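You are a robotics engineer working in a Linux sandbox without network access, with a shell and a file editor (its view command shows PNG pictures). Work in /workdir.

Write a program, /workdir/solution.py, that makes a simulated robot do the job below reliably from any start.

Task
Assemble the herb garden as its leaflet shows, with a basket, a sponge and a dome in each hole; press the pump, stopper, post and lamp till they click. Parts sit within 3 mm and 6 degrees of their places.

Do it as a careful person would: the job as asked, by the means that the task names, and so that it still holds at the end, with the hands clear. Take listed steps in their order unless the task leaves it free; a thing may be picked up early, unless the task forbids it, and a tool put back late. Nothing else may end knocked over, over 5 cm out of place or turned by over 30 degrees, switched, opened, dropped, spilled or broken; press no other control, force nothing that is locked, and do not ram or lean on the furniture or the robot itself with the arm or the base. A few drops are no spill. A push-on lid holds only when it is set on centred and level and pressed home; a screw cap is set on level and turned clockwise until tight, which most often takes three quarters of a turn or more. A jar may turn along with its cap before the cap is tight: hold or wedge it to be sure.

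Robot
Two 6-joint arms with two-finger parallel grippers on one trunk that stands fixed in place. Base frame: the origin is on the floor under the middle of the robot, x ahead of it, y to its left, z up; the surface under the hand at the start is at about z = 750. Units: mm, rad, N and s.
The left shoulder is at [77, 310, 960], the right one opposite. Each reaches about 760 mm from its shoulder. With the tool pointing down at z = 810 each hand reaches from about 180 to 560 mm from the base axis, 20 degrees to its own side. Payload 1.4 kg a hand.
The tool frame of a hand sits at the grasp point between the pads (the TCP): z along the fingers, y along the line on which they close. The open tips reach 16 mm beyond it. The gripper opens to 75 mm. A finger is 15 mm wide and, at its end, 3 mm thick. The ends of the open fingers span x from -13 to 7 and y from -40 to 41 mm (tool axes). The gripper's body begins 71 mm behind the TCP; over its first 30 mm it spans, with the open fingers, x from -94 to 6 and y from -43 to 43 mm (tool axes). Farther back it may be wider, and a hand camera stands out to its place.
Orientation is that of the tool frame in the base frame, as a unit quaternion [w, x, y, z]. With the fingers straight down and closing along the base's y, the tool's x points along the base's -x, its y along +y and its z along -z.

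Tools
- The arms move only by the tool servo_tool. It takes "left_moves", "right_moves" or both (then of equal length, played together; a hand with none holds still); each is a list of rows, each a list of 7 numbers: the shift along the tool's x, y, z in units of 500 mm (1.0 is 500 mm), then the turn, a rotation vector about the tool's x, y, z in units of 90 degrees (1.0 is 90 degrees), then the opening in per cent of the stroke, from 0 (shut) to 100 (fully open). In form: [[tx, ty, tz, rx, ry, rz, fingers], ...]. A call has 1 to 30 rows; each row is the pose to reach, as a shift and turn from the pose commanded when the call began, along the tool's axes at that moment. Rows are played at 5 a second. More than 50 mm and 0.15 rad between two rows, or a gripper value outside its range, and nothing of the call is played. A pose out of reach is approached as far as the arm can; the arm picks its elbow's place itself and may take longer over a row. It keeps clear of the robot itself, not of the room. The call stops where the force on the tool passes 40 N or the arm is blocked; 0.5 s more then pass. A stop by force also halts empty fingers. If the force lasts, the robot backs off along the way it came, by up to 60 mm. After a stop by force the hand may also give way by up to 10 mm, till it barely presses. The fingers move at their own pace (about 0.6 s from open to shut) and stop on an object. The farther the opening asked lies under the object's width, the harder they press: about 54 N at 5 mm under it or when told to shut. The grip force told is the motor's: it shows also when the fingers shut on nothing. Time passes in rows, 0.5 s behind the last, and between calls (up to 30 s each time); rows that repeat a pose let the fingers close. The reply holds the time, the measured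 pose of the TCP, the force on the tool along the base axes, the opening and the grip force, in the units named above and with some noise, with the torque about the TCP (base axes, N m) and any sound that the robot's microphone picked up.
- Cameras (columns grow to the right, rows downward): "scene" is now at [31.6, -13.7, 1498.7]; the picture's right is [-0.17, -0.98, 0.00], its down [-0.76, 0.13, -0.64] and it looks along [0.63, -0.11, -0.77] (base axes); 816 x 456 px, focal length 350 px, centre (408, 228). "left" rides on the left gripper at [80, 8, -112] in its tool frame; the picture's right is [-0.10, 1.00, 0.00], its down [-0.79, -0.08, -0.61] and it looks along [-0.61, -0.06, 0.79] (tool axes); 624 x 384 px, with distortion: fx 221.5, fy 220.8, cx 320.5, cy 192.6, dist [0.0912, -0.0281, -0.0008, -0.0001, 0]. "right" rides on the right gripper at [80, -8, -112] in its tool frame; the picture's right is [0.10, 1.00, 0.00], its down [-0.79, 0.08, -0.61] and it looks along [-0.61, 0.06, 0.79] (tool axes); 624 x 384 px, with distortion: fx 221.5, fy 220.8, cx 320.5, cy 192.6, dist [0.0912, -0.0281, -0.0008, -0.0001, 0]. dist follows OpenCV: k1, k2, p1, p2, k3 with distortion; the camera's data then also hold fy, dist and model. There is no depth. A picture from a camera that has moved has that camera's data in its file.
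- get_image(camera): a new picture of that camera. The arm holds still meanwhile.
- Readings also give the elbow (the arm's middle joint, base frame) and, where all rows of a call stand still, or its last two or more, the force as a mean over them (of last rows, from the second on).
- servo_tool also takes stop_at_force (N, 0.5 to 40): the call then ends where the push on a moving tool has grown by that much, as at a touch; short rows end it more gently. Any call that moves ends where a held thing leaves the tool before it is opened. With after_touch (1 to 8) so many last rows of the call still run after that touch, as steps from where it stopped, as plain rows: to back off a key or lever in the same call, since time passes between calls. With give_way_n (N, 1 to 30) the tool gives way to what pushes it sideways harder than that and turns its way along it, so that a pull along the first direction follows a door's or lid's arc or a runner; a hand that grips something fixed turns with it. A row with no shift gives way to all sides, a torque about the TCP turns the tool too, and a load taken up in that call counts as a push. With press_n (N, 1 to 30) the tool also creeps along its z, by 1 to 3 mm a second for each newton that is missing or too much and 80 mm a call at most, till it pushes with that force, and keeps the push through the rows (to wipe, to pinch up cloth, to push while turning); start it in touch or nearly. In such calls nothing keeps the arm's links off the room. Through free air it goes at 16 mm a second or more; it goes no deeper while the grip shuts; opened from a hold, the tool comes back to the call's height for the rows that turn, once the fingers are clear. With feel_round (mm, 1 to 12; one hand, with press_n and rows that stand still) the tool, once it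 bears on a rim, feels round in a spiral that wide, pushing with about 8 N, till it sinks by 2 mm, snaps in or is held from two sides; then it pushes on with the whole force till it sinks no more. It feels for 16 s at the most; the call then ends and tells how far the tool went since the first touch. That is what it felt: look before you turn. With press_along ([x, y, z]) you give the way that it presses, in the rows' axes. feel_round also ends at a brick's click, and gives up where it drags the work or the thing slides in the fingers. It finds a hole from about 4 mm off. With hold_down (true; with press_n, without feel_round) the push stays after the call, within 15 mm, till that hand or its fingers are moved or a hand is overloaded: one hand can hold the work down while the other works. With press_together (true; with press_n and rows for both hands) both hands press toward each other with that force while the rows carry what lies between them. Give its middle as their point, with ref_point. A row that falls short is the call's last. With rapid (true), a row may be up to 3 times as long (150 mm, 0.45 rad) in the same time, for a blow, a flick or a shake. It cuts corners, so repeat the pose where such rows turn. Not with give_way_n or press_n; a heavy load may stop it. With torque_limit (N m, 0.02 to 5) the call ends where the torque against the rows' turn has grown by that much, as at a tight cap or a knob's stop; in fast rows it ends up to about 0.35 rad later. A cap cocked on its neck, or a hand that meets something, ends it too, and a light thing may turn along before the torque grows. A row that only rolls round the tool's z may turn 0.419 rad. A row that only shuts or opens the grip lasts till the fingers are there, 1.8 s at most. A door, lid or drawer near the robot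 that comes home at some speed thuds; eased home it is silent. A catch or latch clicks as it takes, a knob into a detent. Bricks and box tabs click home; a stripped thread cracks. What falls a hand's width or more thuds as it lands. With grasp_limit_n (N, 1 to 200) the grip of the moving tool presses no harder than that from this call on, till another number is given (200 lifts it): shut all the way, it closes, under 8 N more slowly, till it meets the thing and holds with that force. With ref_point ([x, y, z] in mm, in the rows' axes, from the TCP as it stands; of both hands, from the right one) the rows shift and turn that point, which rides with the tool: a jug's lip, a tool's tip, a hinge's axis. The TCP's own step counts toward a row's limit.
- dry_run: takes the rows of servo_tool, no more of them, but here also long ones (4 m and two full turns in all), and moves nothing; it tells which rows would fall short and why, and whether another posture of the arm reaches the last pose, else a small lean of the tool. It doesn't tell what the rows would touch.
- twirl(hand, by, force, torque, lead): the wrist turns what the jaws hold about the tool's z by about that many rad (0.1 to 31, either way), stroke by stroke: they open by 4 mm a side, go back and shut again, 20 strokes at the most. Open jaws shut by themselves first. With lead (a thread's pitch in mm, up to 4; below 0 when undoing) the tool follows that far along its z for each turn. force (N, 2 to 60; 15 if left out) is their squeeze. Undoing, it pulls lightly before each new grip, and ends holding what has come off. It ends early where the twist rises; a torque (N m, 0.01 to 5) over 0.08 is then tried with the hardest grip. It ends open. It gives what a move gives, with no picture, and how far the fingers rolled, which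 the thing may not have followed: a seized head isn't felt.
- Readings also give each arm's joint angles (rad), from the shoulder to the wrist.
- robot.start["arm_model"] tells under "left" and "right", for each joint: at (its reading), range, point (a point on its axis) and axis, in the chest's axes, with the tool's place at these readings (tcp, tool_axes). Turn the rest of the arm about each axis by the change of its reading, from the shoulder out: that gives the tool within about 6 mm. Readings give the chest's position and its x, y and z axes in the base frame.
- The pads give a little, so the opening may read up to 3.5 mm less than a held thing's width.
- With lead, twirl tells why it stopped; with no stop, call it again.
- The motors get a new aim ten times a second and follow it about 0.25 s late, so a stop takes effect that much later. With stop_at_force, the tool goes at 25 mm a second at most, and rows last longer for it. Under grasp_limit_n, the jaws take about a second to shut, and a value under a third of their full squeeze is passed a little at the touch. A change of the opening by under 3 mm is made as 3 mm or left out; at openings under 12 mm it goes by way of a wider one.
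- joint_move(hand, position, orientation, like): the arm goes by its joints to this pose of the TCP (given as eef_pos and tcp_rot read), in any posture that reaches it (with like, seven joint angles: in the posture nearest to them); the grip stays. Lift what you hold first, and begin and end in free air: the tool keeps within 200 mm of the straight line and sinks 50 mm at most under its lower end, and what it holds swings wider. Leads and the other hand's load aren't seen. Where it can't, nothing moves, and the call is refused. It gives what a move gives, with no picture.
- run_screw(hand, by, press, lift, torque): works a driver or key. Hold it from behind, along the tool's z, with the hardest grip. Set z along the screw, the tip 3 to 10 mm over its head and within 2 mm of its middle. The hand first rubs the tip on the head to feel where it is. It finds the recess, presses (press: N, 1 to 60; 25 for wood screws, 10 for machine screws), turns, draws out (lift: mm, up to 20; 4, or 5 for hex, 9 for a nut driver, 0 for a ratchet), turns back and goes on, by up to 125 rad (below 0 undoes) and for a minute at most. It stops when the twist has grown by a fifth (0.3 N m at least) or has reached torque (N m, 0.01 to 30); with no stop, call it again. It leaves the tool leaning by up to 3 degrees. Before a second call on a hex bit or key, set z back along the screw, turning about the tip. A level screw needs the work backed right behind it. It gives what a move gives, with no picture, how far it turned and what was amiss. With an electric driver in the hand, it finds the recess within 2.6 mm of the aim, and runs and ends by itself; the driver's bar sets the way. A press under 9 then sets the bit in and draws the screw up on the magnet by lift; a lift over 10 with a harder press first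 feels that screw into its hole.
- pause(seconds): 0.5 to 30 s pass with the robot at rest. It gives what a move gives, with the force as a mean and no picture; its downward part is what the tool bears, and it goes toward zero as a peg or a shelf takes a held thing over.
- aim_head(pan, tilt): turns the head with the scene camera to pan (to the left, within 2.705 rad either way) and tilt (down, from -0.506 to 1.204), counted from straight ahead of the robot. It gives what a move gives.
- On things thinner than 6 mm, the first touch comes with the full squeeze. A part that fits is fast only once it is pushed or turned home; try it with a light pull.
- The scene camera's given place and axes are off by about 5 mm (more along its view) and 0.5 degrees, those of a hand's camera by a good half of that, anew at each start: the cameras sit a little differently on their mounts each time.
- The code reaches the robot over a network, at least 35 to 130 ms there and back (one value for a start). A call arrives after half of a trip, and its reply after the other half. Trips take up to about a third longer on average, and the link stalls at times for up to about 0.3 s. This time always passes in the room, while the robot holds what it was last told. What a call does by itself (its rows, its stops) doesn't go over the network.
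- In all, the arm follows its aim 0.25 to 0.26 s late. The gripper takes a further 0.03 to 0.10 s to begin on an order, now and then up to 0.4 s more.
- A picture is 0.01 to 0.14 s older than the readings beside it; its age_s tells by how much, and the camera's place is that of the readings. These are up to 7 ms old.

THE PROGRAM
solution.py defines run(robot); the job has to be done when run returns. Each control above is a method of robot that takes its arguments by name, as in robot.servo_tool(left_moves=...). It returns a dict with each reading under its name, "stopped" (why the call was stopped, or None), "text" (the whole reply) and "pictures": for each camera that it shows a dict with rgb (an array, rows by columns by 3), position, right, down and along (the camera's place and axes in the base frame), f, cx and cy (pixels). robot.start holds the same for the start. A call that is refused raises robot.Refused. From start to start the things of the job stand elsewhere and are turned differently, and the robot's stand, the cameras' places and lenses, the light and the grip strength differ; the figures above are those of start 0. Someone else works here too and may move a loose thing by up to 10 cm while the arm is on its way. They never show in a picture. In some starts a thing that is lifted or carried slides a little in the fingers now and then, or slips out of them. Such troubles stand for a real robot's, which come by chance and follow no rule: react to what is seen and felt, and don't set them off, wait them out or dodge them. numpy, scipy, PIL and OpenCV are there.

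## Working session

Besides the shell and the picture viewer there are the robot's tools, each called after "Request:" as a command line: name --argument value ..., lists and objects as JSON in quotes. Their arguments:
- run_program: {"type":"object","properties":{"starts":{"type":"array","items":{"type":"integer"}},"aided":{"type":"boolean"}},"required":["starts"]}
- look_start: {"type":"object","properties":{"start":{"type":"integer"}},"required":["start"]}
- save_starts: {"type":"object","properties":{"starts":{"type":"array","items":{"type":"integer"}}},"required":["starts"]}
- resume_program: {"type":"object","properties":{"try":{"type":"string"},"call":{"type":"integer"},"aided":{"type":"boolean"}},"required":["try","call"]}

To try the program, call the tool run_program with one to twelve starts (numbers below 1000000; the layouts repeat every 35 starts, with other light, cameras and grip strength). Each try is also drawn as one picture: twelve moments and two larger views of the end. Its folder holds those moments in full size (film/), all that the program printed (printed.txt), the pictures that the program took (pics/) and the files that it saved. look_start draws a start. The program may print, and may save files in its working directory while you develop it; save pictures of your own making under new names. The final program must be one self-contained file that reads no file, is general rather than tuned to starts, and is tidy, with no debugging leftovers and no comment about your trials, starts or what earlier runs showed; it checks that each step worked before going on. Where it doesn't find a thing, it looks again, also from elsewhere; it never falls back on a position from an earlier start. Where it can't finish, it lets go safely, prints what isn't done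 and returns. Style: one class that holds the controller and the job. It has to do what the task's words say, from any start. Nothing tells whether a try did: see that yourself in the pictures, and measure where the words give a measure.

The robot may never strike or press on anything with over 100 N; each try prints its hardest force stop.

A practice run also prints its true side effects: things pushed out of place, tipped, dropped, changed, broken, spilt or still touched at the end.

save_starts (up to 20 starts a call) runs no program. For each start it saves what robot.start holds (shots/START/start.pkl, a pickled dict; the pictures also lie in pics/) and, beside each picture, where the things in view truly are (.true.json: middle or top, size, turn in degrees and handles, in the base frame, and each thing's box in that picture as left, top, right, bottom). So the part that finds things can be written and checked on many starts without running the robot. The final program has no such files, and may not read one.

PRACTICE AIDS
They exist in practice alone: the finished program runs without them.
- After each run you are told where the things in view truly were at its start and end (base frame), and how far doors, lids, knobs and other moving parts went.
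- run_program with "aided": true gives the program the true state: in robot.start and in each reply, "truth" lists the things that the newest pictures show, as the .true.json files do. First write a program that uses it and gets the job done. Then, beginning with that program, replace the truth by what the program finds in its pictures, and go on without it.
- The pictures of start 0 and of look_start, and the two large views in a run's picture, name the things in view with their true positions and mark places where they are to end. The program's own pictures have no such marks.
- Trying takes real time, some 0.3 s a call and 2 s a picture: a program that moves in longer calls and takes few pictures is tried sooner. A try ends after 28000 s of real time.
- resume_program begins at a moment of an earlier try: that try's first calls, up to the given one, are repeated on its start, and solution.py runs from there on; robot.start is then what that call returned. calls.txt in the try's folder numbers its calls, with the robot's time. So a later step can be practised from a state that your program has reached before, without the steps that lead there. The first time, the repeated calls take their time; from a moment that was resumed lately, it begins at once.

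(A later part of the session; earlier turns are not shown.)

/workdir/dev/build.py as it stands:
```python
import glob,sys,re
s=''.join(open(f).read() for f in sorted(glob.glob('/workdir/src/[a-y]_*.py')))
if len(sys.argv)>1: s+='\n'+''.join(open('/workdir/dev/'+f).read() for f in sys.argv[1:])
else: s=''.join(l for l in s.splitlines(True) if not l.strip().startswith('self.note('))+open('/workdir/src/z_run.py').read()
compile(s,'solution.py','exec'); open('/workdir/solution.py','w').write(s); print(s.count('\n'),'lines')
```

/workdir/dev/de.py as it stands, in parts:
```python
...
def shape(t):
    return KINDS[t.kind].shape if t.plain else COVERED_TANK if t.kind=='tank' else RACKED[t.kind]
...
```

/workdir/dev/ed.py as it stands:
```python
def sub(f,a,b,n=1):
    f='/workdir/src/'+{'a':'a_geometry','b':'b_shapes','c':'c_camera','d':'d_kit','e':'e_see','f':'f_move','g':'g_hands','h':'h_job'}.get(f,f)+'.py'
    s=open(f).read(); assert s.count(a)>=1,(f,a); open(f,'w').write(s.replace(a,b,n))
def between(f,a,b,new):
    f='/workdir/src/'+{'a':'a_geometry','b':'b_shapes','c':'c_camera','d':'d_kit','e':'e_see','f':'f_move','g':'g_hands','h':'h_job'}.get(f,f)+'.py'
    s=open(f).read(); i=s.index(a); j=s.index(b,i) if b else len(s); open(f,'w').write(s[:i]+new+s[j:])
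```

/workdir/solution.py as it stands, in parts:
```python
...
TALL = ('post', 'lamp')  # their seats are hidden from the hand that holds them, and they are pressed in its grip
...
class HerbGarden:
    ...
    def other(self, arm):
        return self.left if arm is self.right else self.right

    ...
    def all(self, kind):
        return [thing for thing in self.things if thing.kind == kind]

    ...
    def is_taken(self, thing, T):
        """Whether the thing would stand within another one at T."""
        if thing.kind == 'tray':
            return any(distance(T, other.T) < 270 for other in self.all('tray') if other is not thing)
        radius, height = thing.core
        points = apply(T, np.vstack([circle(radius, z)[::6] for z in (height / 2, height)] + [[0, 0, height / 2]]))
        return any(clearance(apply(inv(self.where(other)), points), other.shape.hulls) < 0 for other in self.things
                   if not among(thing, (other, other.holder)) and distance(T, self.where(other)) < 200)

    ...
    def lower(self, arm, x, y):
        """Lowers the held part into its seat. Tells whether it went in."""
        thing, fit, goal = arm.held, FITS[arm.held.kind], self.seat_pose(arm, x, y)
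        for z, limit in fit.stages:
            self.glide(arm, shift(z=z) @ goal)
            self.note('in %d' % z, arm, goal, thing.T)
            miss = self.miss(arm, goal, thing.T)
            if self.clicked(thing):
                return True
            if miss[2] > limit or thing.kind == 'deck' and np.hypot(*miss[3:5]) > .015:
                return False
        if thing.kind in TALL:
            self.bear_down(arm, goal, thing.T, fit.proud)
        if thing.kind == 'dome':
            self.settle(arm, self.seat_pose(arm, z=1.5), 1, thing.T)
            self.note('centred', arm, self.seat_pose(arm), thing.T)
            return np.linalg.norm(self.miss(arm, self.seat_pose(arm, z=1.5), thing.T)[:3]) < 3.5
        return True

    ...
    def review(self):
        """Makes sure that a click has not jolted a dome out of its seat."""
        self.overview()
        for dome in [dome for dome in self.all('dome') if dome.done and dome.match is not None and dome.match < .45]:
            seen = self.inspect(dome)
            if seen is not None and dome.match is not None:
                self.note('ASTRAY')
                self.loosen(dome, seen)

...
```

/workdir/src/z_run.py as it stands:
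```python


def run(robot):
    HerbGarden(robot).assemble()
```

```bash
cd /workdir; cp -r src src_old6; cd dev; cat > e.py <<'EOF'
from ed import *
sub('g','''        if thing.kind in TALL:
            self.review()

    def review(self):
        """Makes sure that a click has not jolted a dome out of its seat."""''','''        if all(other.done for other in self.kit if other.kind == 'dome'):
            self.review()

    def review(self):
        """Makes sure that no dome has been jolted out of its seat."""''')
sub('g',"for dome in [dome for dome in self.all('dome') if dome.done and dome.match is not None and dome.match < .45]:",
        "for dome in [dome for dome in self.all('dome') if dome.match is not None and dome.match < .45]:")
sub('e',"+ [[0, 0, height / 2]]))","+ [[0, 0, height / 2], [0, 0, 4]]))")
EOF
python3 e.py; cat x_dev.py x_1.py; python3 build.py; awk 'length>130' ../solution.py | wc -l; awk '{print length}' ../solution.py | sort -n | tail -1; grep -n "note" ../solution.py
```

```text
import pickle,time,os,traceback,re,copy
np.set_printoptions(suppress=True,linewidth=170,precision=1)
class Rec:
    def __init__(s,r): s.r=r; s.start=r.start; s.log=[]; s.looks=[]; s.Refused=r.Refused; s.truth=r.start.get('truth')
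    def __getattr__(s,n):
        def f(**k):
            o=getattr(s.r,n)(**k); c=dict(o)
            if o.get('truth'): s.truth=o['truth']
            c['pictures']={a:{**p,'rgb':cv2.imencode('.png',p['rgb'])[1]} for a,p in (o.get('pictures') or {}).items()}
            s.log.append((n,k,c)); return o
        return f
def overlay(g,v,sc=2):
    im=cv2.resize(np.clip(v.rgb,0,255).astype(np.uint8)[:,:,::-1],None,fx=sc,fy=sc,interpolation=cv2.INTER_CUBIC); im=(255*(im/255.)**.8).astype(np.uint8); cov=g.covers(v)
    for t in g.things:
        l=g.trace(v,t,g.in_view(v,t),cov)
        for u in l.pixels: cv2.circle(im,tuple(np.round(((u+.5)*sc-.5)*8).astype(int)),6,(0,0,255),-1,cv2.LINE_AA,3)
        if len(l.pixels): cv2.putText(im,'%s%.2f'%(t.kind[:2],t.match or 0),tuple((l.pixels.mean(0)*sc).astype(int)),0,.4,(0,255,255),1)
    return im
CENTRE=dict(tank=(0,15,48.5),pump=(0,0,21),deck=(0,0,13.5),stopper=(0,0,10),basket=(0,0,24),sponge=(0,0,27.5),dome=(0,0,18),post=(0,0,91),lamp=(0,-46.3,14))
LOG=open('dev.txt','w')
def say(*a): print(*a,file=LOG,flush=True)
def tw(x): return '[%5.1f %5.1f %5.1f | %4.1f %4.1f %4.1f]'%(*x[:3],*np.degrees(x[3:]))
class Dev(HerbGarden):
    def n(s): return len(s.robot.log)+getattr(s,'base',0)
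    def note(s,what,arm=None,goal=None,point=PINCH):
        if arm is None: return say('%3d %s'%(s.n(),what))
        r=s.reading; snd=[r.get('heard','')]
        say('%3d %-10s'%(s.n(),what),arm.name[0],tw(s.miss(arm,goal,point)),'F',np.array(r[arm.name+'_force']),'op %.1f'%s.opening(arm),r['stopped'] or '',*snd,s.err(arm.held))
    def true(s,t):
        c=apply(s.where(t),CENTRE[t.kind]); m=[np.array(x['centre']) for x in s.robot.truth or [] if t.kind==x['name'].split()[-1] or t.kind=='lamp' and 'lamp' in x['name'] and 'post' not in x['name']]
        return min([c-x for x in m],key=np.linalg.norm) if m else None
    def err(s,t):
        if t is None or not s.robot.truth or t is s.tank: return ''
        a,b=s.true(t),s.true(s.tank)
        return '' if a is None or b is None else 'ERR %s'%(a-b)
    def astray(s,v,t,k=1):
        r=super().astray(v,t,k); say('    true seat-part',s.err(t)); return r
    def send(s,arm,joints,grip=None,**o):
        try: super().send(arm,joints,grip,**o)
        finally:
            if s.reading.get('heard'): say('%3d HEARD'%s.n(),repr(s.reading['heard']))
            if s.reading['stopped']: say('%3d STOP'%s.n(),s.reading['stopped'])
            if 'of reach' in s.reading['text']: say('%3d REACH'%s.n(),s.reading['text'].split('of reach')[1][30:150].replace('\n',' '))
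    def refit(s,v,t,sp,fr):
        b=t.T; l=s.likeness(v,t); ok=super().refit(v,t,sp,fr)
        if ok: say('%3d REFIT'%s.n(),t.kind,'%.2f -> %.2f'%(l,s.likeness(v,t)),tw(to_twist(inv(b@fr)@t.T@fr)))
        return ok
    def find(s,v,t,c):
        ok=super().find(v,t,c); say('%3d  find'%s.n(),t.kind,('%.2f %s %.0f/%.0f'%(t.match,t.T[:3,3],heading(t.T),lean(t.T))) if ok else 'none'); return ok
    def discover(s,v,kinds,areas=None):
        t=time.time(); super().discover(v,kinds,areas); cv2.imwrite('v%03d.jpg'%(s.n()+1000),overlay(s,v),[1,85]); say('    discover %.1fs'%(time.time()-t))
    def match(s,v,things):
        held=v.eye.held or s.last_arm.held; b=held and s.where(held); h0=v.T; bt=held and held.T; ok=super().match(v,things)
        cv2.imwrite('v%03d.jpg'%s.n(),overlay(s,v),[1,85])
        s.robot.looks.append(Record(n=len(s.robot.log),eye=v.eye.name,T=v.T,ok=ok,mount=getattr(v.eye,'mount',None),opening=getattr(v,'opening',0),q=getattr(v,'q',None),gains=np.mean(v.eye.gains,0),
            things=[Record(i=i,kind=t.kind,ep=getattr(t,'ep',0),T=s.in_view(v,t),match=t.match,held=t.holder is v.eye,seated=t.holder is s.tank and t.holder is not None,plain=t.shape is KINDS[t.kind].shape) for i,t in enumerate(s.kit) if among(t,s.things)]))
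        d=np.r_[v.T[:3,3]-h0[:3,3],to_twist(v.T@inv(h0))[3:]]
        say('%3d  look'%s.n(),v.eye.name[0],'' if ok else 'FAILED',tw(d),('held %s %.2f w%s'%(tw(to_twist(inv(PINCH)@held.T@inv(bt)@PINCH)),held.match or 0,(s.where(held)-b)[:3,3])) if held else '',
            ' '.join('%s%02d'%(t.kind[:2],100*t.match) for t in s.things if t.match is not None and (t.match<.45 or t.kind=='tank' or t.holder is not None)))
        return ok
    def forget(s,t,d): t.ep=getattr(t,'ep',0)+1; super().forget(t,d)
    def plan(s,thing,target):
        t=time.time(); p=super().plan(thing,target)
        if p: 
            A=s.where(thing)@p.grasp; B=target@p.turn@p.grasp
            say('%3d PLAN'%s.n(),thing.kind,p.arm.name,'at',s.where(thing)[:3,3],'to',target[:3,3],'yaw %.0f -> %.0f tilt %.0f %.0f'%(wrap(heading(A)+180),wrap(heading(B)+180),180-lean(A),180-lean(B)),'aside %d %.1fs'%(p.aside,time.time()-t))
        else: say('NO PLAN',thing.kind)
        return p
    def fit(s,kind,base,seats):
        s.todo=(kind,len(seats)); s.free=seats; s.save(kind); super().fit(kind,base,seats)
    def plan_press(s,t):
        a,T=super().plan_press(t); A=s.where(t)@T; say('%3d PRESS'%s.n(),t.kind,a.name,'yaw %.0f tilt %.0f'%(wrap(heading(A)+180),180-lean(A))); return a,T
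    def save(s,name):
        r=s.robot; s.robot=None; d=dict(s.__dict__); d.pop('survey',0); s.robot=r; d['base']=s.n(); pickle.dump(d,open('state_%d_%s.pkl'%(s.n(),name),'wb'))
    def load(s,f):
        r=s.robot; s.__dict__.update(pickle.load(open(f,'rb'))); s.robot=r; s.reading={**s.reading,**r.start}
        for t in s.kit:
            k=KINDS[t.kind]; near=[x for x in (k.shape,RACKED.get(t.kind),COVERED_TANK if t.kind=='tank' else None) if x is not None]
            t.shape=min(near,key=lambda x:abs(len(x.edges)-len(t.shape.edges))+100*abs(len(x.hulls)-len(t.shape.hulls)))
        for t in s.kit:
            if t.place is not None: t.place.seat=min([x for k,_,xs in STEPS if k==t.kind for x in xs],key=lambda x:np.abs(x-t.place.seat).sum())
        s.survey=lambda:None
    def __getstate__(s): return s.__dict__
def run(robot):
    r=Rec(robot); g=Dev(r)
    try: job(g)
    except Exception: traceback.print_exc(file=LOG); traceback.print_exc()
    LOG.flush(); pickle.dump((robot.start,r.log),open('log.pkl','wb')); pickle.dump(r.looks,open('looks.pkl','wb'))
def job(g):
    g.assemble()
    g.overview()
1605 lines
5
135
629:    def note_grip(self, arm):
859:                self.note_grip(eye)
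1293:        self.note_grip(arm)
```

Request:
run_program --starts '[200,201,202,203,204,205,206,207,208,209,210,211]' --aided false

```text
start 200: the program ran to its end; ended at 828 s after 378 calls; force stops 0; side effects: none; picture: runs/025_start200/film.png
truly, at the start (base frame, mm): garden tank middle [492.0, -196.0, 798.0], turned -74.0 degrees; planting deck middle [348.0, -495.0, 787.0], turned -90.0 degrees; net basket middle [550.0, 221.0, 798.0], turned -90.0 degrees; seed sponge middle [478.0, 221.0, 802.0], turned -90.0 degrees; sprouting dome middle [402.0, 223.0, 792.0], turned -90.0 degrees; net basket middle [550.0, 150.0, 798.0], turned -90.0 degrees; seed sponge middle [478.0, 150.0, 802.0], turned -90.0 degrees; sprouting dome middle [402.0, 151.0, 792.0], turned -90.0 degrees; net basket middle [550.0, 79.0, 798.0], turned -90.0 degrees; seed sponge middle [478.0, 79.0, 802.0], turned -90.0 degrees; sprouting dome middle [402.0, 79.0, 792.0], turned -90.0 degrees; net basket middle [550.0, 8.0, 798.0], turned -90.0 degrees; seed sponge middle [478.0, 8.0, 802.0], turned -90.0 degrees; sprouting dome middle [402.0, 6.0, 792.0], turned -90.0 degrees; water pump middle [320.0, 45.0, 795.0], turned -90.0 degrees; filler stopper middle [320.0, 155.0, 784.0], turned -90.0 degrees
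truly, at the end (base frame, mm): garden tank middle [345.0, -171.0, 798.0], turned -91.0 degrees; planting deck middle [330.0, -172.0, 831.0], turned -91.0 degrees; net basket middle [360.0, -106.0, 811.0], turned -148.0 degrees; seed sponge middle [359.0, -106.0, 818.0], turned -75.0 degrees; sprouting dome middle [358.0, -105.0, 841.0], turned -75.0 degrees; net basket middle [302.0, -105.0, 811.0], turned 10.0 degrees; seed sponge middle [302.0, -106.0, 818.0], turned -138.0 degrees; sprouting dome middle [301.0, -105.0, 841.0], turned -107.0 degrees; net basket middle [300.0, -237.0, 811.0], turned -134.0 degrees; seed sponge middle [357.0, -238.0, 818.0], turned -122.0 degrees; sprouting dome middle [300.0, -238.0, 841.0], turned -122.0 degrees; net basket middle [358.0, -238.0, 811.0], turned -68.0 degrees; seed sponge middle [299.0, -238.0, 818.0], turned -107.0 degrees; sprouting dome middle [359.0, -239.0, 841.0], turned -150.0 degrees; filler stopper middle [288.0, -171.0, 825.0], turned -105.0 degrees; lamp post middle [413.0, -172.0, 916.0], turned -90.0 degrees

start 201: the program ran to its end; ended at 857 s after 421 calls; force stops 0; side effects: none; picture: runs/025_start201/film.png
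truly, at the start (base frame, mm): garden tank middle [424.0, -125.0, 798.0], turned -102.0 degrees; planting deck middle [298.0, -445.0, 787.0], turned -90.0 degrees; net basket middle [500.0, 271.0, 798.0], turned -90.0 degrees; seed sponge middle [428.0, 271.0, 802.0], turned -90.0 degrees; sprouting dome middle [352.0, 273.0, 792.0], turned -90.0 degrees; net basket middle [500.0, 200.0, 798.0], turned -90.0 degrees; seed sponge middle [428.0, 200.0, 802.0], turned -90.0 degrees; sprouting dome middle [352.0, 201.0, 792.0], turned -90.0 degrees; net basket middle [500.0, 129.0, 798.0], turned -90.0 degrees; seed sponge middle [428.0, 129.0, 802.0], turned -90.0 degrees; sprouting dome middle [352.0, 129.0, 792.0], turned -90.0 degrees; net basket middle [500.0, 58.0, 798.0], turned -90.0 degrees; seed sponge middle [428.0, 58.0, 802.0], turned -90.0 degrees; sprouting dome middle [352.0, 56.0, 792.0], turned -90.0 degrees; water pump middle [270.0, 95.0, 795.0], turned -90.0 degrees; filler stopper middle [270.0, 205.0, 784.0], turned -90.0 degrees
truly, at the end (base frame, mm): garden tank middle [295.0, -117.0, 798.0], turned -90.0 degrees; planting deck middle [280.0, -117.0, 831.0], turned -91.0 degrees; net basket middle [310.0, -51.0, 811.0], turned -151.0 degrees; seed sponge middle [309.0, -50.0, 818.0], turned -149.0 degrees; sprouting dome middle [253.0, -50.0, 841.0], turned -167.0 degrees; net basket middle [252.0, -51.0, 811.0], turned -135.0 degrees; seed sponge middle [252.0, -50.0, 818.0], turned -137.0 degrees; sprouting dome middle [310.0, -50.0, 841.0], turned -29.0 degrees; net basket middle [250.0, -182.0, 811.0], turned -136.0 degrees; seed sponge middle [250.0, -182.0, 818.0], turned -133.0 degrees; sprouting dome middle [251.0, -182.0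, 841.0], turned 122.0 degrees; net basket middle [308.0, -183.0, 811.0], turned -121.0 degrees; seed sponge middle [307.0, -183.0, 818.0], turned -107.0 degrees; sprouting dome middle [307.0, -183.0, 841.0], turned -119.0 degrees; filler stopper middle [238.0, -117.0, 825.0], turned -45.0 degrees; lamp post middle [362.0, -117.0, 916.0], turned -91.0 degrees

start 202: the program ran to its end; ended at 909 s after 421 calls; force stops 0; side effects: none; picture: runs/025_start202/film.png
truly, at the start (base frame, mm): garden tank middle [370.0, -188.0, 798.0], turned 32.0 degrees; planting deck middle [248.0, -495.0, 787.0], turned -90.0 degrees; net basket middle [450.0, 221.0, 798.0], turned -90.0 degrees; seed sponge middle [378.0, 221.0, 802.0], turned -90.0 degrees; sprouting dome middle [302.0, 224.0, 792.0], turned -90.0 degrees; net basket middle [450.0, 150.0, 798.0], turned -90.0 degrees; seed sponge middle [378.0, 150.0, 802.0], turned -90.0 degrees; sprouting dome middle [302.0, 151.0, 792.0], turned -90.0 degrees; net basket middle [450.0, 79.0, 798.0], turned -90.0 degrees; seed sponge middle [378.0, 79.0, 802.0], turned -90.0 degrees; sprouting dome middle [302.0, 79.0, 792.0], turned -90.0 degrees; net basket middle [450.0, 8.0, 798.0], turned -90.0 degrees; seed sponge middle [378.0, 8.0, 802.0], turned -90.0 degrees; sprouting dome middle [302.0, 6.0, 792.0], turned -90.0 degrees; water pump middle [220.0, 45.0, 795.0], turned -90.0 degrees; filler stopper middle [220.0, 155.0, 784.0], turned -90.0 degrees
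truly, at the end (base frame, mm): garden tank middle [284.0, -169.0, 798.0], turned -90.0 degrees; planting deck middle [269.0, -168.0, 831.0], turned -90.0 degrees; net basket middle [297.0, -101.0, 811.0], turned -149.0 degrees; seed sponge middle [296.0, -100.0, 818.0], turned -136.0 degrees; sprouting dome middle [241.0, -101.0, 841.0], turned -58.0 degrees; net basket middle [240.0, -102.0, 811.0], turned -135.0 degrees; seed sponge middle [239.0, -101.0, 818.0], turned -136.0 degrees; sprouting dome middle [297.0, -102.0, 841.0], turned -120.0 degrees; net basket middle [239.0, -235.0, 811.0], turned -137.0 degrees; seed sponge middle [238.0, -234.0, 818.0], turned -17.0 degrees; sprouting dome middle [240.0, -234.0, 841.0], turned 160.0 degrees; net basket middle [298.0, -234.0, 811.0], turned -104.0 degrees; seed sponge middle [299.0, -235.0, 818.0], turned -44.0 degrees; sprouting dome middle [299.0, -234.0, 841.0], turned -135.0 degrees; filler stopper middle [227.0, -168.0, 825.0], turned -42.0 degrees; lamp post middle [352.0, -169.0, 916.0], turned -90.0 degrees

start 203: the program ran to its end; ended at 819 s after 388 calls; force stops 0; side effects: none; picture: runs/025_start203/film.png
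truly, at the start (base frame, mm): garden tank middle [411.0, -238.0, 798.0], turned 48.0 degrees; planting deck middle [298.0, -545.0, 787.0], turned -90.0 degrees; net basket middle [500.0, 171.0, 798.0], turned -90.0 degrees; seed sponge middle [428.0, 171.0, 802.0], turned -90.0 degrees; sprouting dome middle [352.0, 173.0, 792.0], turned -90.0 degrees; net basket middle [500.0, 100.0, 798.0], turned -90.0 degrees; seed sponge middle [428.0, 100.0, 802.0], turned -90.0 degrees; sprouting dome middle [352.0, 101.0, 792.0], turned -90.0 degrees; net basket middle [500.0, 29.0, 798.0], turned -90.0 degrees; seed sponge middle [428.0, 29.0, 802.0], turned -90.0 degrees; sprouting dome middle [352.0, 29.0, 792.0], turned -90.0 degrees; net basket middle [500.0, -42.0, 798.0], turned -90.0 degrees; seed sponge middle [428.0, -42.0, 802.0], turned -90.0 degrees; sprouting dome middle [352.0, -44.0, 792.0], turned -90.0 degrees; water pump middle [270.0, -5.0, 795.0], turned -90.0 degrees; filler stopper middle [270.0, 105.0, 784.0], turned -90.0 degrees
truly, at the end (base frame, mm): garden tank middle [290.0, -223.0, 798.0], turned -90.0 degrees; planting deck middle [274.0, -222.0, 831.0], turned -90.0 degrees; net basket middle [303.0, -156.0, 811.0], turned -135.0 degrees; seed sponge middle [304.0, -157.0, 818.0], turned -135.0 degrees; sprouting dome middle [245.0, -157.0, 841.0], turned -61.0 degrees; net basket middle [245.0, -156.0, 811.0], turned -121.0 degrees; seed sponge middle [244.0, -157.0, 818.0], turned -120.0 degrees; sprouting dome middle [302.0, -155.0, 841.0], turned -120.0 degrees; net basket middle [245.0, -288.0, 811.0], turned -135.0 degrees; seed sponge middle [302.0, -288.0, 818.0], turned -134.0 degrees; sprouting dome middle [246.0, -288.0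, 841.0], turned -78.0 degrees; net basket middle [302.0, -288.0, 811.0], turned -120.0 degrees; seed sponge middle [245.0, -288.0, 818.0], turned 149.0 degrees; sprouting dome middle [304.0, -287.0, 841.0], turned -150.0 degrees; filler stopper middle [232.0, -222.0, 825.0], turned -45.0 degrees; lamp post middle [357.0, -223.0, 916.0], turned -90.0 degrees

start 204: the program ran to its end; ended at 839 s after 423 calls; force stops 0; side effects: none; picture: runs/025_start204/film.png
truly, at the start (base frame, mm): garden tank middle [390.0, -78.0, 798.0], turned -104.0 degrees; planting deck middle [248.0, -395.0, 787.0], turned -90.0 degrees; net basket middle [450.0, 321.0, 798.0], turned -90.0 degrees; seed sponge middle [378.0, 321.0, 802.0], turned -90.0 degrees; sprouting dome middle [302.0, 324.0, 792.0], turned -90.0 degrees; net basket middle [450.0, 250.0, 798.0], turned -90.0 degrees; seed sponge middle [378.0, 250.0, 802.0], turned -90.0 degrees; sprouting dome middle [302.0, 251.0, 792.0], turned -90.0 degrees; net basket middle [450.0, 179.0, 798.0], turned -90.0 degrees; seed sponge middle [378.0, 179.0, 802.0], turned -90.0 degrees; sprouting dome middle [302.0, 179.0, 792.0], turned -90.0 degrees; net basket middle [450.0, 108.0, 798.0], turned -90.0 degrees; seed sponge middle [378.0, 108.0, 802.0], turned -90.0 degrees; sprouting dome middle [302.0, 106.0, 792.0], turned -90.0 degrees; water pump middle [220.0, 145.0, 795.0], turned -90.0 degrees; filler stopper middle [220.0, 255.0, 784.0], turned -90.0 degrees
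truly, at the end (base frame, mm): garden tank middle [286.0, -66.0, 798.0], turned -91.0 degrees; planting deck middle [270.0, -65.0, 831.0], turned -91.0 degrees; net basket middle [300.0, 0.0, 811.0], turned -91.0 degrees; seed sponge middle [378.0, 321.0, 802.0], turned -90.0 degrees; sprouting dome middle [302.0, 324.0, 792.0], turned -90.0 degrees; net basket middle [242.0, 1.0, 811.0], turned -148.0 degrees; seed sponge middle [378.0, 250.0, 802.0], turned -90.0 degrees; sprouting dome middle [302.0, 251.0, 792.0], turned -90.0 degrees; net basket middle [463.0, 182.0, 806.0], turned -91.0 degrees; seed sponge middle [378.0, 179.0, 802.0], turned -90.0 degrees; sprouting dome middle [302.0, 179.0, 792.0], turned -90.0 degrees; net basket middle [450.0, 108.0, 798.0], turned -90.0 degrees; seed sponge middle [378.0, 108.0, 802.0], turned -90.0 degrees; sprouting dome middle [302.0, 106.0, 792.0], turned -90.0 degrees; filler stopper middle [228.0, -65.0, 825.0], turned -30.0 degrees; lamp post middle [448.0, -315.0, 865.0], turned -90.0 degrees
Not done: 2 x basket, 4 x sponge, 4 x dome, 1 x post, 1 x lamp (a basket is nowhere to be seen).

start 205: the program ran to its end; ended at 794 s after 388 calls; force stops 0; side effects: none; picture: runs/025_start205/film.png
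truly, at the start (base frame, mm): garden tank middle [464.0, -180.0, 798.0], turned -82.0 degrees; planting deck middle [348.0, -495.0, 787.0], turned -90.0 degrees; net basket middle [550.0, 221.0, 798.0], turned -90.0 degrees; seed sponge middle [478.0, 221.0, 802.0], turned -90.0 degrees; sprouting dome middle [402.0, 223.0, 792.0], turned -90.0 degrees; net basket middle [550.0, 150.0, 798.0], turned -90.0 degrees; seed sponge middle [478.0, 150.0, 802.0], turned -90.0 degrees; sprouting dome middle [402.0, 151.0, 792.0], turned -90.0 degrees; net basket middle [550.0, 79.0, 798.0], turned -90.0 degrees; seed sponge middle [478.0, 79.0, 802.0], turned -90.0 degrees; sprouting dome middle [402.0, 79.0, 792.0], turned -90.0 degrees; net basket middle [550.0, 8.0, 798.0], turned -90.0 degrees; seed sponge middle [478.0, 8.0, 802.0], turned -90.0 degrees; sprouting dome middle [402.0, 6.0, 792.0], turned -90.0 degrees; water pump middle [320.0, 45.0, 795.0], turned -90.0 degrees; filler stopper middle [320.0, 155.0, 784.0], turned -90.0 degrees
truly, at the end (base frame, mm): garden tank middle [340.0, -167.0, 798.0], turned -91.0 degrees; planting deck middle [325.0, -167.0, 831.0], turned -91.0 degrees; net basket middle [356.0, -102.0, 811.0], turned -136.0 degrees; seed sponge middle [357.0, -101.0, 818.0], turned -138.0 degrees; sprouting dome middle [299.0, -100.0, 841.0], turned -177.0 degrees; net basket middle [298.0, -100.0, 811.0], turned -136.0 degrees; seed sponge middle [298.0, -100.0, 818.0], turned -137.0 degrees; sprouting dome middle [356.0, -101.0, 841.0], turned -133.0 degrees; net basket middle [294.0, -232.0, 811.0], turned -124.0 degrees; seed sponge middle [352.0, -235.0, 818.0], turned -122.0 degrees; sprouting dome middle [295.0, -233.0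, 841.0], turned -105.0 degrees; net basket middle [353.0, -234.0, 811.0], turned -107.0 degrees; seed sponge middle [294.0, -233.0, 818.0], turned -104.0 degrees; sprouting dome middle [352.0, -235.0, 841.0], turned -135.0 degrees; filler stopper middle [283.0, -166.0, 825.0], turned -106.0 degrees; lamp post middle [407.0, -169.0, 916.0], turned -91.0 degrees

start 206: the program ran to its end; ended at 907 s after 431 calls; force stops 0; side effects: none; picture: runs/025_start206/film.png
truly, at the start (base frame, mm): garden tank middle [479.0, -80.0, 798.0], turned 90.0 degrees; planting deck middle [348.0, -395.0, 787.0], turned -90.0 degrees; net basket middle [550.0, 321.0, 798.0], turned -90.0 degrees; seed sponge middle [478.0, 321.0, 802.0], turned -90.0 degrees; sprouting dome middle [402.0, 323.0, 792.0], turned -90.0 degrees; net basket middle [550.0, 250.0, 798.0], turned -90.0 degrees; seed sponge middle [478.0, 250.0, 802.0], turned -90.0 degrees; sprouting dome middle [402.0, 251.0, 792.0], turned -90.0 degrees; net basket middle [550.0, 179.0, 798.0], turned -90.0 degrees; seed sponge middle [478.0, 179.0, 802.0], turned -90.0 degrees; sprouting dome middle [402.0, 179.0, 792.0], turned -90.0 degrees; net basket middle [550.0, 108.0, 798.0], turned -90.0 degrees; seed sponge middle [478.0, 108.0, 802.0], turned -90.0 degrees; sprouting dome middle [402.0, 106.0, 792.0], turned -90.0 degrees; water pump middle [320.0, 145.0, 795.0], turned -90.0 degrees; filler stopper middle [320.0, 255.0, 784.0], turned -90.0 degrees
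truly, at the end (base frame, mm): garden tank middle [344.0, -75.0, 798.0], turned -89.0 degrees; planting deck middle [328.0, -76.0, 831.0], turned -89.0 degrees; net basket middle [356.0, -9.0, 811.0], turned -133.0 degrees; seed sponge middle [356.0, -9.0, 818.0], turned -134.0 degrees; sprouting dome middle [356.0, -10.0, 841.0], turned 167.0 degrees; net basket middle [298.0, -10.0, 811.0], turned -148.0 degrees; seed sponge middle [297.0, -10.0, 818.0], turned -133.0 degrees; sprouting dome middle [297.0, -9.0, 841.0], turned -88.0 degrees; net basket middle [358.0, -141.0, 811.0], turned -133.0 degrees; seed sponge middle [301.0, -143.0, 818.0], turned -135.0 degrees; sprouting dome middle [359.0, -141.0, 841.0], turned -134.0 degrees; net basket middle [301.0, -143.0, 811.0], turned -135.0 degrees; seed sponge middle [357.0, -141.0, 818.0], turned -105.0 degrees; sprouting dome middle [301.0, -142.0, 841.0], turned -72.0 degrees; filler stopper middle [286.0, -77.0, 825.0], turned 137.0 degrees; lamp post middle [412.0, -73.0, 916.0], turned -89.0 degrees

start 207: the program ran to its end; ended at 845 s after 411 calls; force stops 0; side effects: none; picture: runs/025_start207/film.png
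truly, at the start (base frame, mm): garden tank middle [424.0, -185.0, 798.0], turned -71.0 degrees; planting deck middle [298.0, -495.0, 787.0], turned -90.0 degrees; net basket middle [500.0, 221.0, 798.0], turned -90.0 degrees; seed sponge middle [428.0, 221.0, 802.0], turned -90.0 degrees; sprouting dome middle [352.0, 223.0, 792.0], turned -90.0 degrees; net basket middle [500.0, 150.0, 798.0], turned -90.0 degrees; seed sponge middle [428.0, 150.0, 802.0], turned -90.0 degrees; sprouting dome middle [352.0, 151.0, 792.0], turned -90.0 degrees; net basket middle [500.0, 79.0, 798.0], turned -90.0 degrees; seed sponge middle [428.0, 79.0, 802.0], turned -90.0 degrees; sprouting dome middle [352.0, 79.0, 792.0], turned -90.0 degrees; net basket middle [500.0, 8.0, 798.0], turned -90.0 degrees; seed sponge middle [428.0, 8.0, 802.0], turned -90.0 degrees; sprouting dome middle [352.0, 6.0, 792.0], turned -90.0 degrees; water pump middle [270.0, 45.0, 795.0], turned -90.0 degrees; filler stopper middle [270.0, 155.0, 784.0], turned -90.0 degrees
truly, at the end (base frame, mm): garden tank middle [300.0, -172.0, 798.0], turned -91.0 degrees; planting deck middle [286.0, -172.0, 831.0], turned -91.0 degrees; net basket middle [316.0, -106.0, 811.0], turned -136.0 degrees; seed sponge middle [315.0, -106.0, 818.0], turned -136.0 degrees; sprouting dome middle [316.0, -106.0, 841.0], turned -75.0 degrees; net basket middle [259.0, -105.0, 811.0], turned -137.0 degrees; seed sponge middle [259.0, -106.0, 818.0], turned -136.0 degrees; sprouting dome middle [258.0, -105.0, 841.0], turned -106.0 degrees; net basket middle [255.0, -238.0, 811.0], turned -123.0 degrees; seed sponge middle [255.0, -239.0, 818.0], turned -125.0 degrees; sprouting dome middle [314.0, -237.0,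 841.0], turned -121.0 degrees; net basket middle [313.0, -238.0, 811.0], turned -94.0 degrees; seed sponge middle [312.0, -238.0, 818.0], turned -123.0 degrees; sprouting dome middle [255.0, -237.0, 841.0], turned -154.0 degrees; filler stopper middle [244.0, -171.0, 825.0], turned -92.0 degrees; lamp post middle [368.0, -174.0, 916.0], turned -92.0 degrees

start 208: the program ran to its end; ended at 855 s after 415 calls; force stops 1, the hardest at 40 N; side effects: none; picture: runs/025_start208/film.png
truly, at the start (base frame, mm): garden tank middle [489.0, -246.0, 798.0], turned -95.0 degrees; planting deck middle [348.0, -545.0, 787.0], turned -90.0 degrees; net basket middle [550.0, 171.0, 798.0], turned -90.0 degrees; seed sponge middle [478.0, 171.0, 802.0], turned -90.0 degrees; sprouting dome middle [402.0, 173.0, 792.0], turned -90.0 degrees; net basket middle [550.0, 100.0, 798.0], turned -90.0 degrees; seed sponge middle [478.0, 100.0, 802.0], turned -90.0 degrees; sprouting dome middle [402.0, 101.0, 792.0], turned -90.0 degrees; net basket middle [550.0, 29.0, 798.0], turned -90.0 degrees; seed sponge middle [478.0, 29.0, 802.0], turned -90.0 degrees; sprouting dome middle [402.0, 29.0, 792.0], turned -90.0 degrees; net basket middle [550.0, -42.0, 798.0], turned -90.0 degrees; seed sponge middle [478.0, -42.0, 802.0], turned -90.0 degrees; sprouting dome middle [402.0, -44.0, 792.0], turned -90.0 degrees; water pump middle [320.0, -5.0, 795.0], turned -90.0 degrees; filler stopper middle [320.0, 105.0, 784.0], turned -90.0 degrees
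truly, at the end (base frame, mm): garden tank middle [344.0, -217.0, 798.0], turned -91.0 degrees; planting deck middle [330.0, -217.0, 831.0], turned -91.0 degrees; net basket middle [302.0, -151.0, 811.0], turned -139.0 degrees; seed sponge middle [359.0, -150.0, 818.0], turned -138.0 degrees; sprouting dome middle [303.0, -150.0, 841.0], turned -73.0 degrees; net basket middle [360.0, -151.0, 811.0], turned -137.0 degrees; seed sponge middle [302.0, -150.0, 818.0], turned -117.0 degrees; sprouting dome middle [360.0, -151.0, 841.0], turned -104.0 degrees; net basket middle [300.0, -283.0, 811.0], turned -48.0 degrees; seed sponge middle [357.0, -283.0, 818.0], turned -125.0 degrees; sprouting dome middle [299.0, -284.0, 841.0], turned -30.0 degrees; net basket middle [358.0, -283.0, 811.0], turned -121.0 degrees; seed sponge middle [300.0, -284.0, 818.0], turned -124.0 degrees; sprouting dome middle [359.0, -283.0, 841.0], turned -164.0 degrees; filler stopper middle [288.0, -216.0, 825.0], turned -31.0 degrees; lamp post middle [412.0, -218.0, 916.0], turned -90.0 degrees

start 209: the program ran to its end; ended at 930 s after 431 calls; force stops 0; side effects: none; picture: runs/025_start209/film.png
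truly, at the start (base frame, mm): garden tank middle [424.0, -90.0, 798.0], turned -91.0 degrees; planting deck middle [298.0, -395.0, 787.0], turned -90.0 degrees; net basket middle [500.0, 321.0, 798.0], turned -90.0 degrees; seed sponge middle [428.0, 321.0, 802.0], turned -90.0 degrees; sprouting dome middle [352.0, 323.0, 792.0], turned -90.0 degrees; net basket middle [500.0, 250.0, 798.0], turned -90.0 degrees; seed sponge middle [428.0, 250.0, 802.0], turned -90.0 degrees; sprouting dome middle [352.0, 251.0, 792.0], turned -90.0 degrees; net basket middle [500.0, 179.0, 798.0], turned -90.0 degrees; seed sponge middle [428.0, 179.0, 802.0], turned -90.0 degrees; sprouting dome middle [352.0, 179.0, 792.0], turned -90.0 degrees; net basket middle [500.0, 108.0, 798.0], turned -90.0 degrees; seed sponge middle [428.0, 108.0, 802.0], turned -90.0 degrees; sprouting dome middle [352.0, 106.0, 792.0], turned -90.0 degrees; water pump middle [270.0, 145.0, 795.0], turned -90.0 degrees; filler stopper middle [270.0, 255.0, 784.0], turned -90.0 degrees
truly, at the end (base frame, mm): garden tank middle [296.0, -65.0, 798.0], turned -91.0 degrees; planting deck middle [281.0, -66.0, 831.0], turned -91.0 degrees; net basket middle [311.0, 0.0, 811.0], turned -135.0 degrees; seed sponge middle [311.0, 1.0, 818.0], turned -134.0 degrees; sprouting dome middle [311.0, -1.0, 841.0], turned 162.0 degrees; net basket middle [253.0, 1.0, 811.0], turned -76.0 degrees; seed sponge middle [254.0, 1.0, 818.0], turned -76.0 degrees; sprouting dome middle [253.0, 1.0, 841.0], turned -88.0 degrees; net basket middle [309.0, -132.0, 811.0], turned -134.0 degrees; seed sponge middle [251.0, -132.0, 818.0], turned -136.0 degrees; sprouting dome middle [308.0, -132.0, 841.0], turned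 -135.0 degrees; net basket middle [251.0, -131.0, 811.0], turned -135.0 degrees; seed sponge middle [310.0, -131.0, 818.0], turned -117.0 degrees; sprouting dome middle [250.0, -131.0, 841.0], turned -59.0 degrees; filler stopper middle [239.0, -65.0, 825.0], turned -91.0 degrees; lamp post middle [364.0, -66.0, 916.0], turned -91.0 degrees

start 210: the program ran to its end; ended at 910 s after 429 calls; force stops 0; side effects: none; picture: runs/025_start210/film.png
truly, at the start (base frame, mm): garden tank middle [525.0, -134.0, 798.0], turned 76.0 degrees; planting deck middle [398.0, -445.0, 787.0], turned -90.0 degrees; net basket middle [600.0, 271.0, 798.0], turned -90.0 degrees; seed sponge middle [528.0, 271.0, 802.0], turned -90.0 degrees; sprouting dome middle [452.0, 273.0, 792.0], turned -90.0 degrees; net basket middle [600.0, 200.0, 798.0], turned -90.0 degrees; seed sponge middle [528.0, 200.0, 802.0], turned -90.0 degrees; sprouting dome middle [452.0, 201.0, 792.0], turned -90.0 degrees; net basket middle [600.0, 129.0, 798.0], turned -90.0 degrees; seed sponge middle [528.0, 129.0, 802.0], turned -90.0 degrees; sprouting dome middle [452.0, 129.0, 792.0], turned -90.0 degrees; net basket middle [600.0, 58.0, 798.0], turned -90.0 degrees; seed sponge middle [528.0, 58.0, 802.0], turned -90.0 degrees; sprouting dome middle [452.0, 56.0, 792.0], turned -90.0 degrees; water pump middle [370.0, 95.0, 795.0], turned -90.0 degrees; filler stopper middle [370.0, 205.0, 784.0], turned -90.0 degrees
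truly, at the end (base frame, mm): garden tank middle [380.0, -123.0, 798.0], turned -89.0 degrees; planting deck middle [365.0, -124.0, 831.0], turned -89.0 degrees; net basket middle [393.0, -58.0, 811.0], turned -136.0 degrees; seed sponge middle [392.0, -57.0, 818.0], turned -133.0 degrees; sprouting dome middle [394.0, -57.0, 841.0], turned -63.0 degrees; net basket middle [335.0, -59.0, 811.0], turned -133.0 degrees; seed sponge middle [335.0, -60.0, 818.0], turned -134.0 degrees; sprouting dome middle [334.0, -58.0, 841.0], turned 135.0 degrees; net basket middle [337.0, -190.0, 811.0], turned -135.0 degrees; seed sponge middle [395.0, -189.0, 818.0], turned -117.0 degrees; sprouting dome middle [395.0, -188.0, 841.0], turned -106.0 degrees; net basket middle [395.0, -189.0, 811.0], turned -120.0 degrees; seed sponge middle [338.0, -190.0, 818.0], turned -122.0 degrees; sprouting dome middle [336.0, -190.0, 841.0], turned -88.0 degrees; filler stopper middle [323.0, -125.0, 825.0], turned -118.0 degrees; lamp post middle [448.0, -122.0, 916.0], turned -89.0 degrees

start 211: the program ran to its end; ended at 880 s after 432 calls; force stops 0; side effects: none; picture: runs/025_start211/film.png
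truly, at the start (base frame, mm): garden tank middle [527.0, -197.0, 798.0], turned -79.0 degrees; planting deck middle [398.0, -495.0, 787.0], turned -90.0 degrees; net basket middle [574.0, 217.0, 798.0], turned -87.0 degrees; seed sponge middle [502.0, 213.0, 802.0], turned -87.0 degrees; sprouting dome middle [426.0, 212.0, 792.0], turned -87.0 degrees; net basket middle [577.0, 146.0, 798.0], turned -87.0 degrees; seed sponge middle [505.0, 143.0, 802.0], turned -87.0 degrees; sprouting dome middle [429.0, 139.0, 792.0], turned -87.0 degrees; net basket middle [581.0, 75.0, 798.0], turned -87.0 degrees; seed sponge middle [509.0, 72.0, 802.0], turned -87.0 degrees; sprouting dome middle [433.0, 67.0, 792.0], turned -87.0 degrees; net basket middle [585.0, 4.0, 798.0], turned -87.0 degrees; seed sponge middle [513.0, 1.0, 802.0], turned -87.0 degrees; sprouting dome middle [437.0, -5.0, 792.0], turned -87.0 degrees; water pump middle [353.0, 29.0, 795.0], turned -87.0 degrees; filler stopper middle [347.0, 139.0, 784.0], turned -87.0 degrees
truly, at the end (base frame, mm): garden tank middle [370.0, -169.0, 798.0], turned -91.0 degrees; planting deck middle [356.0, -169.0, 831.0], turned -91.0 degrees; net basket middle [386.0, -105.0, 811.0], turned -134.0 degrees; seed sponge middle [388.0, -105.0, 818.0], turned -133.0 degrees; sprouting dome middle [329.0, -102.0, 841.0], turned -60.0 degrees; net basket middle [329.0, -102.0, 811.0], turned -117.0 degrees; seed sponge middle [329.0, -103.0, 818.0], turned -125.0 degrees; sprouting dome middle [386.0, -104.0, 841.0], turned -102.0 degrees; net basket middle [325.0, -234.0, 811.0], turned -131.0 degrees; seed sponge middle [381.0, -236.0, 818.0], turned -117.0 degrees; sprouting dome middle [324.0, -235.0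, 841.0], turned 137.0 degrees; net basket middle [382.0, -236.0, 811.0], turned -120.0 degrees; seed sponge middle [324.0, -235.0, 818.0], turned -107.0 degrees; sprouting dome middle [384.0, -236.0, 841.0], turned -149.0 degrees; filler stopper middle [314.0, -168.0, 825.0], turned -117.0 degrees; lamp post middle [438.0, -171.0, 916.0], turned -92.0 degrees
```

```bash
cd /workdir/runs; ls 025_start200 025_start200/film; head -c 1200 025_start200/calls.txt; echo; for s in 200 201 202 203 204 205 206 207 208 209 210 211; do echo $s $(grep -c -i snap 025_start$s/calls.txt) $(cat 025_start$s/printed.txt | head -2); done
```

```text
025_start200:
calls.txt
film
film.png
pics
printed.txt
solution.py

025_start200/film:
00_0s.png
01_63s.png
02_89s.png
03_134s.png
04_176s.png
05_252s.png
06_316s.png
07_452s.png
08_569s.png
09_717s.png
10_787s.png
11_828s.png
1 3.1 s servo_tool
2 6.5 s servo_tool
3 6.7 s get_image
4 33.3 s servo_tool
5 33.5 s get_image
6 37.8 s servo_tool
7 44.6 s servo_tool
8 45.9 s servo_tool
9 46.0 s get_image
10 49.3 s servo_tool
11 49.4 s get_image
12 56.4 s servo_tool
13 63.4 s servo_tool
14 64.2 s servo_tool
15 64.4 s get_image
16 67.9 s servo_tool
17 68.1 s get_image
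18 70.4 s servo_tool
19 71.6 s servo_tool
20 75.3 s servo_tool
21 76.8 s servo_tool
22 78.0 s servo_tool
23 79.5 s servo_tool
24 80.8 s servo_tool
25 82.4 s servo_tool
26 82.6 s get_image
27 89.2 s servo_tool
28 89.3 s get_image
29 92.9 s servo_tool
30 93.1 s get_image
31 95.3 s servo_tool
32 96.6 s servo_tool
33 98.2 s servo_tool
34 98.4 s get_image
35 103.9 s servo_tool
36 104.1 s get_image
37 108.9 s servo_tool
38 112.0 s servo_tool
39 115.0 s servo_tool
40 115.2 s get_image
41 118.8 s servo_tool
42 121.8 s servo_tool
43 122.0 s get_image
44 123.7 s servo_tool
45 125.0 s servo_tool
46 126.2 s servo_tool
47 128.1 s servo_tool
48 128.2 s get_image
49 133.7 s servo_tool
50 133.9 s get_image
51 137.6 s servo_tool
52 138.9 s servo_tool
53 140.2 s servo_tool
54 141.4 s servo_tool
55 142.7 s servo_tool
56 143.9 s servo_tool
57 145.2 s servo_tool
58 147.
200 0
201 0
202 0
203 0
204 0 Not done: 2 x basket, 4 x sponge, 4 x dome, 1 x post, 1 x lamp (a basket is nowhere to be seen).
205 0
206 0
207 0
208 0
209 0
210 0
211 0
```

View /workdir/runs/025_start204/film.png

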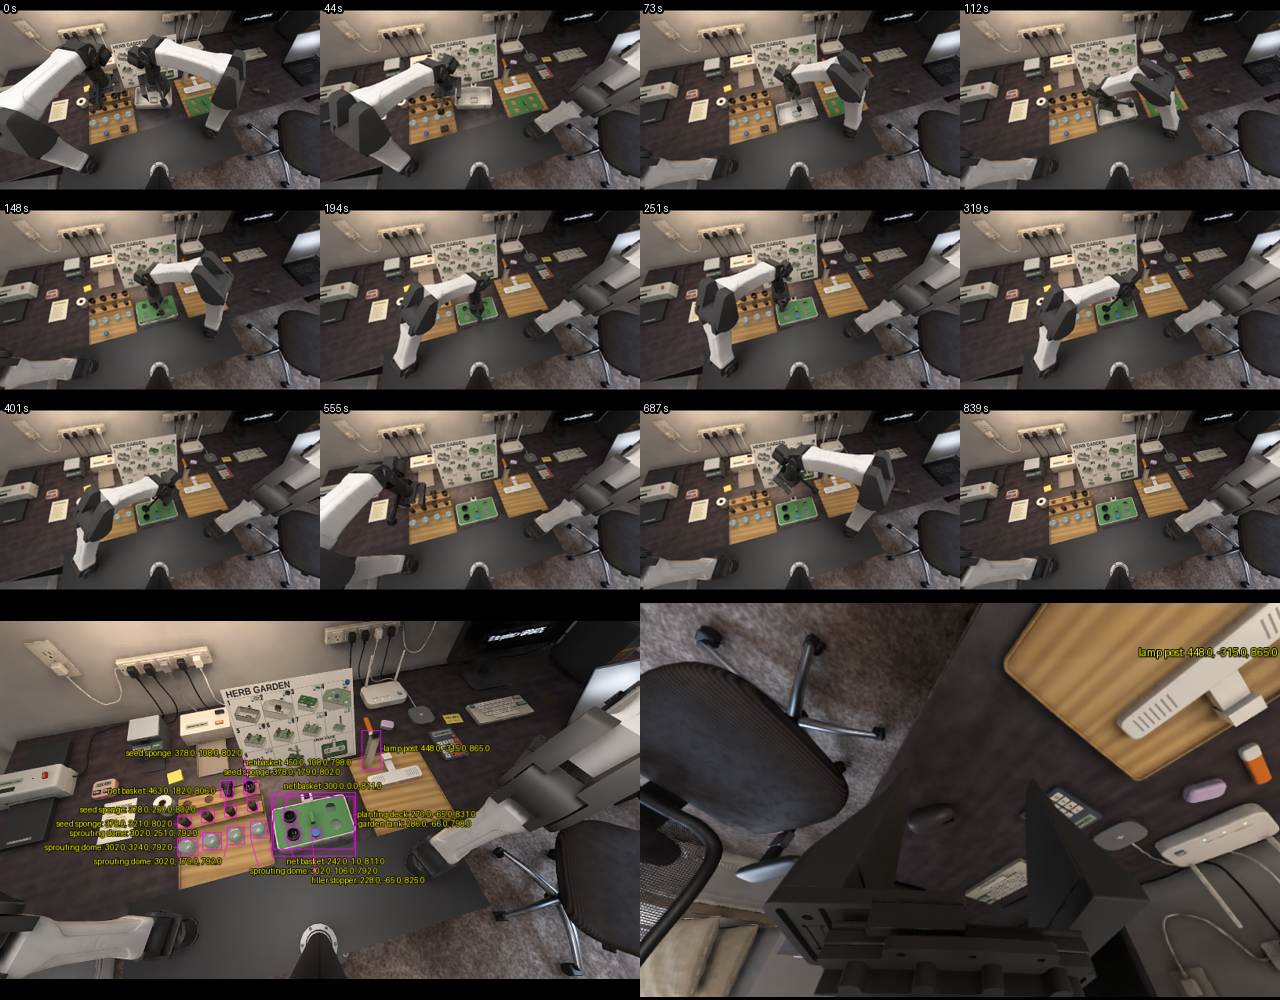

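```bash
cd /workdir/dev; cat > endm.py <<'EOF'
import sys,glob,cv2,numpy as np
tiles=[]
for d in sorted(glob.glob('/workdir/runs/%s_start*'%sys.argv[1])):
    im=cv2.imread(sorted(glob.glob(d+'/film/*.png'))[-1]); h,w=im.shape[:2]
    hsv=cv2.cvtColor(cv2.blur(im,(3,3)),cv2.COLOR_BGR2HSV); m=((hsv[...,0]>45)&(hsv[...,0]<80)&(hsv[...,1]>70)&(hsv[...,2]>50)).astype(np.float32)
    m[:int(h*.35)]=0; s=cv2.blur(m,(int(w/9),int(w/14))); y,x=np.unravel_index(s.argmax(),s.shape)
    r=int(w*.11); x0,y0=np.clip(x-r,0,w-2*r),np.clip(y-int(1.35*r),0,h-2*r)
    t=cv2.resize(im[y0:y0+2*r,x0:x0+2*r],(330,330),interpolation=cv2.INTER_CUBIC); t=(255*(t/255.)**.8).astype(np.uint8)
    cv2.putText(t,d.split('start')[1],(4,20),0,.7,(0,255,255),2); tiles.append(t)
while len(tiles)%4: tiles.append(np.zeros_like(tiles[0]))
cv2.imwrite('m.png',np.vstack([np.hstack(tiles[i:i+4]) for i in range(0,len(tiles),4)]))
EOF
python3 endm.py 025; ls ../runs/025_start204/pics | head -5; ls ../runs/025_start204/pics | wc -l
```

```text
000_left.json
000_left.png
000_right.json
000_right.png
000_scene.json
290
```

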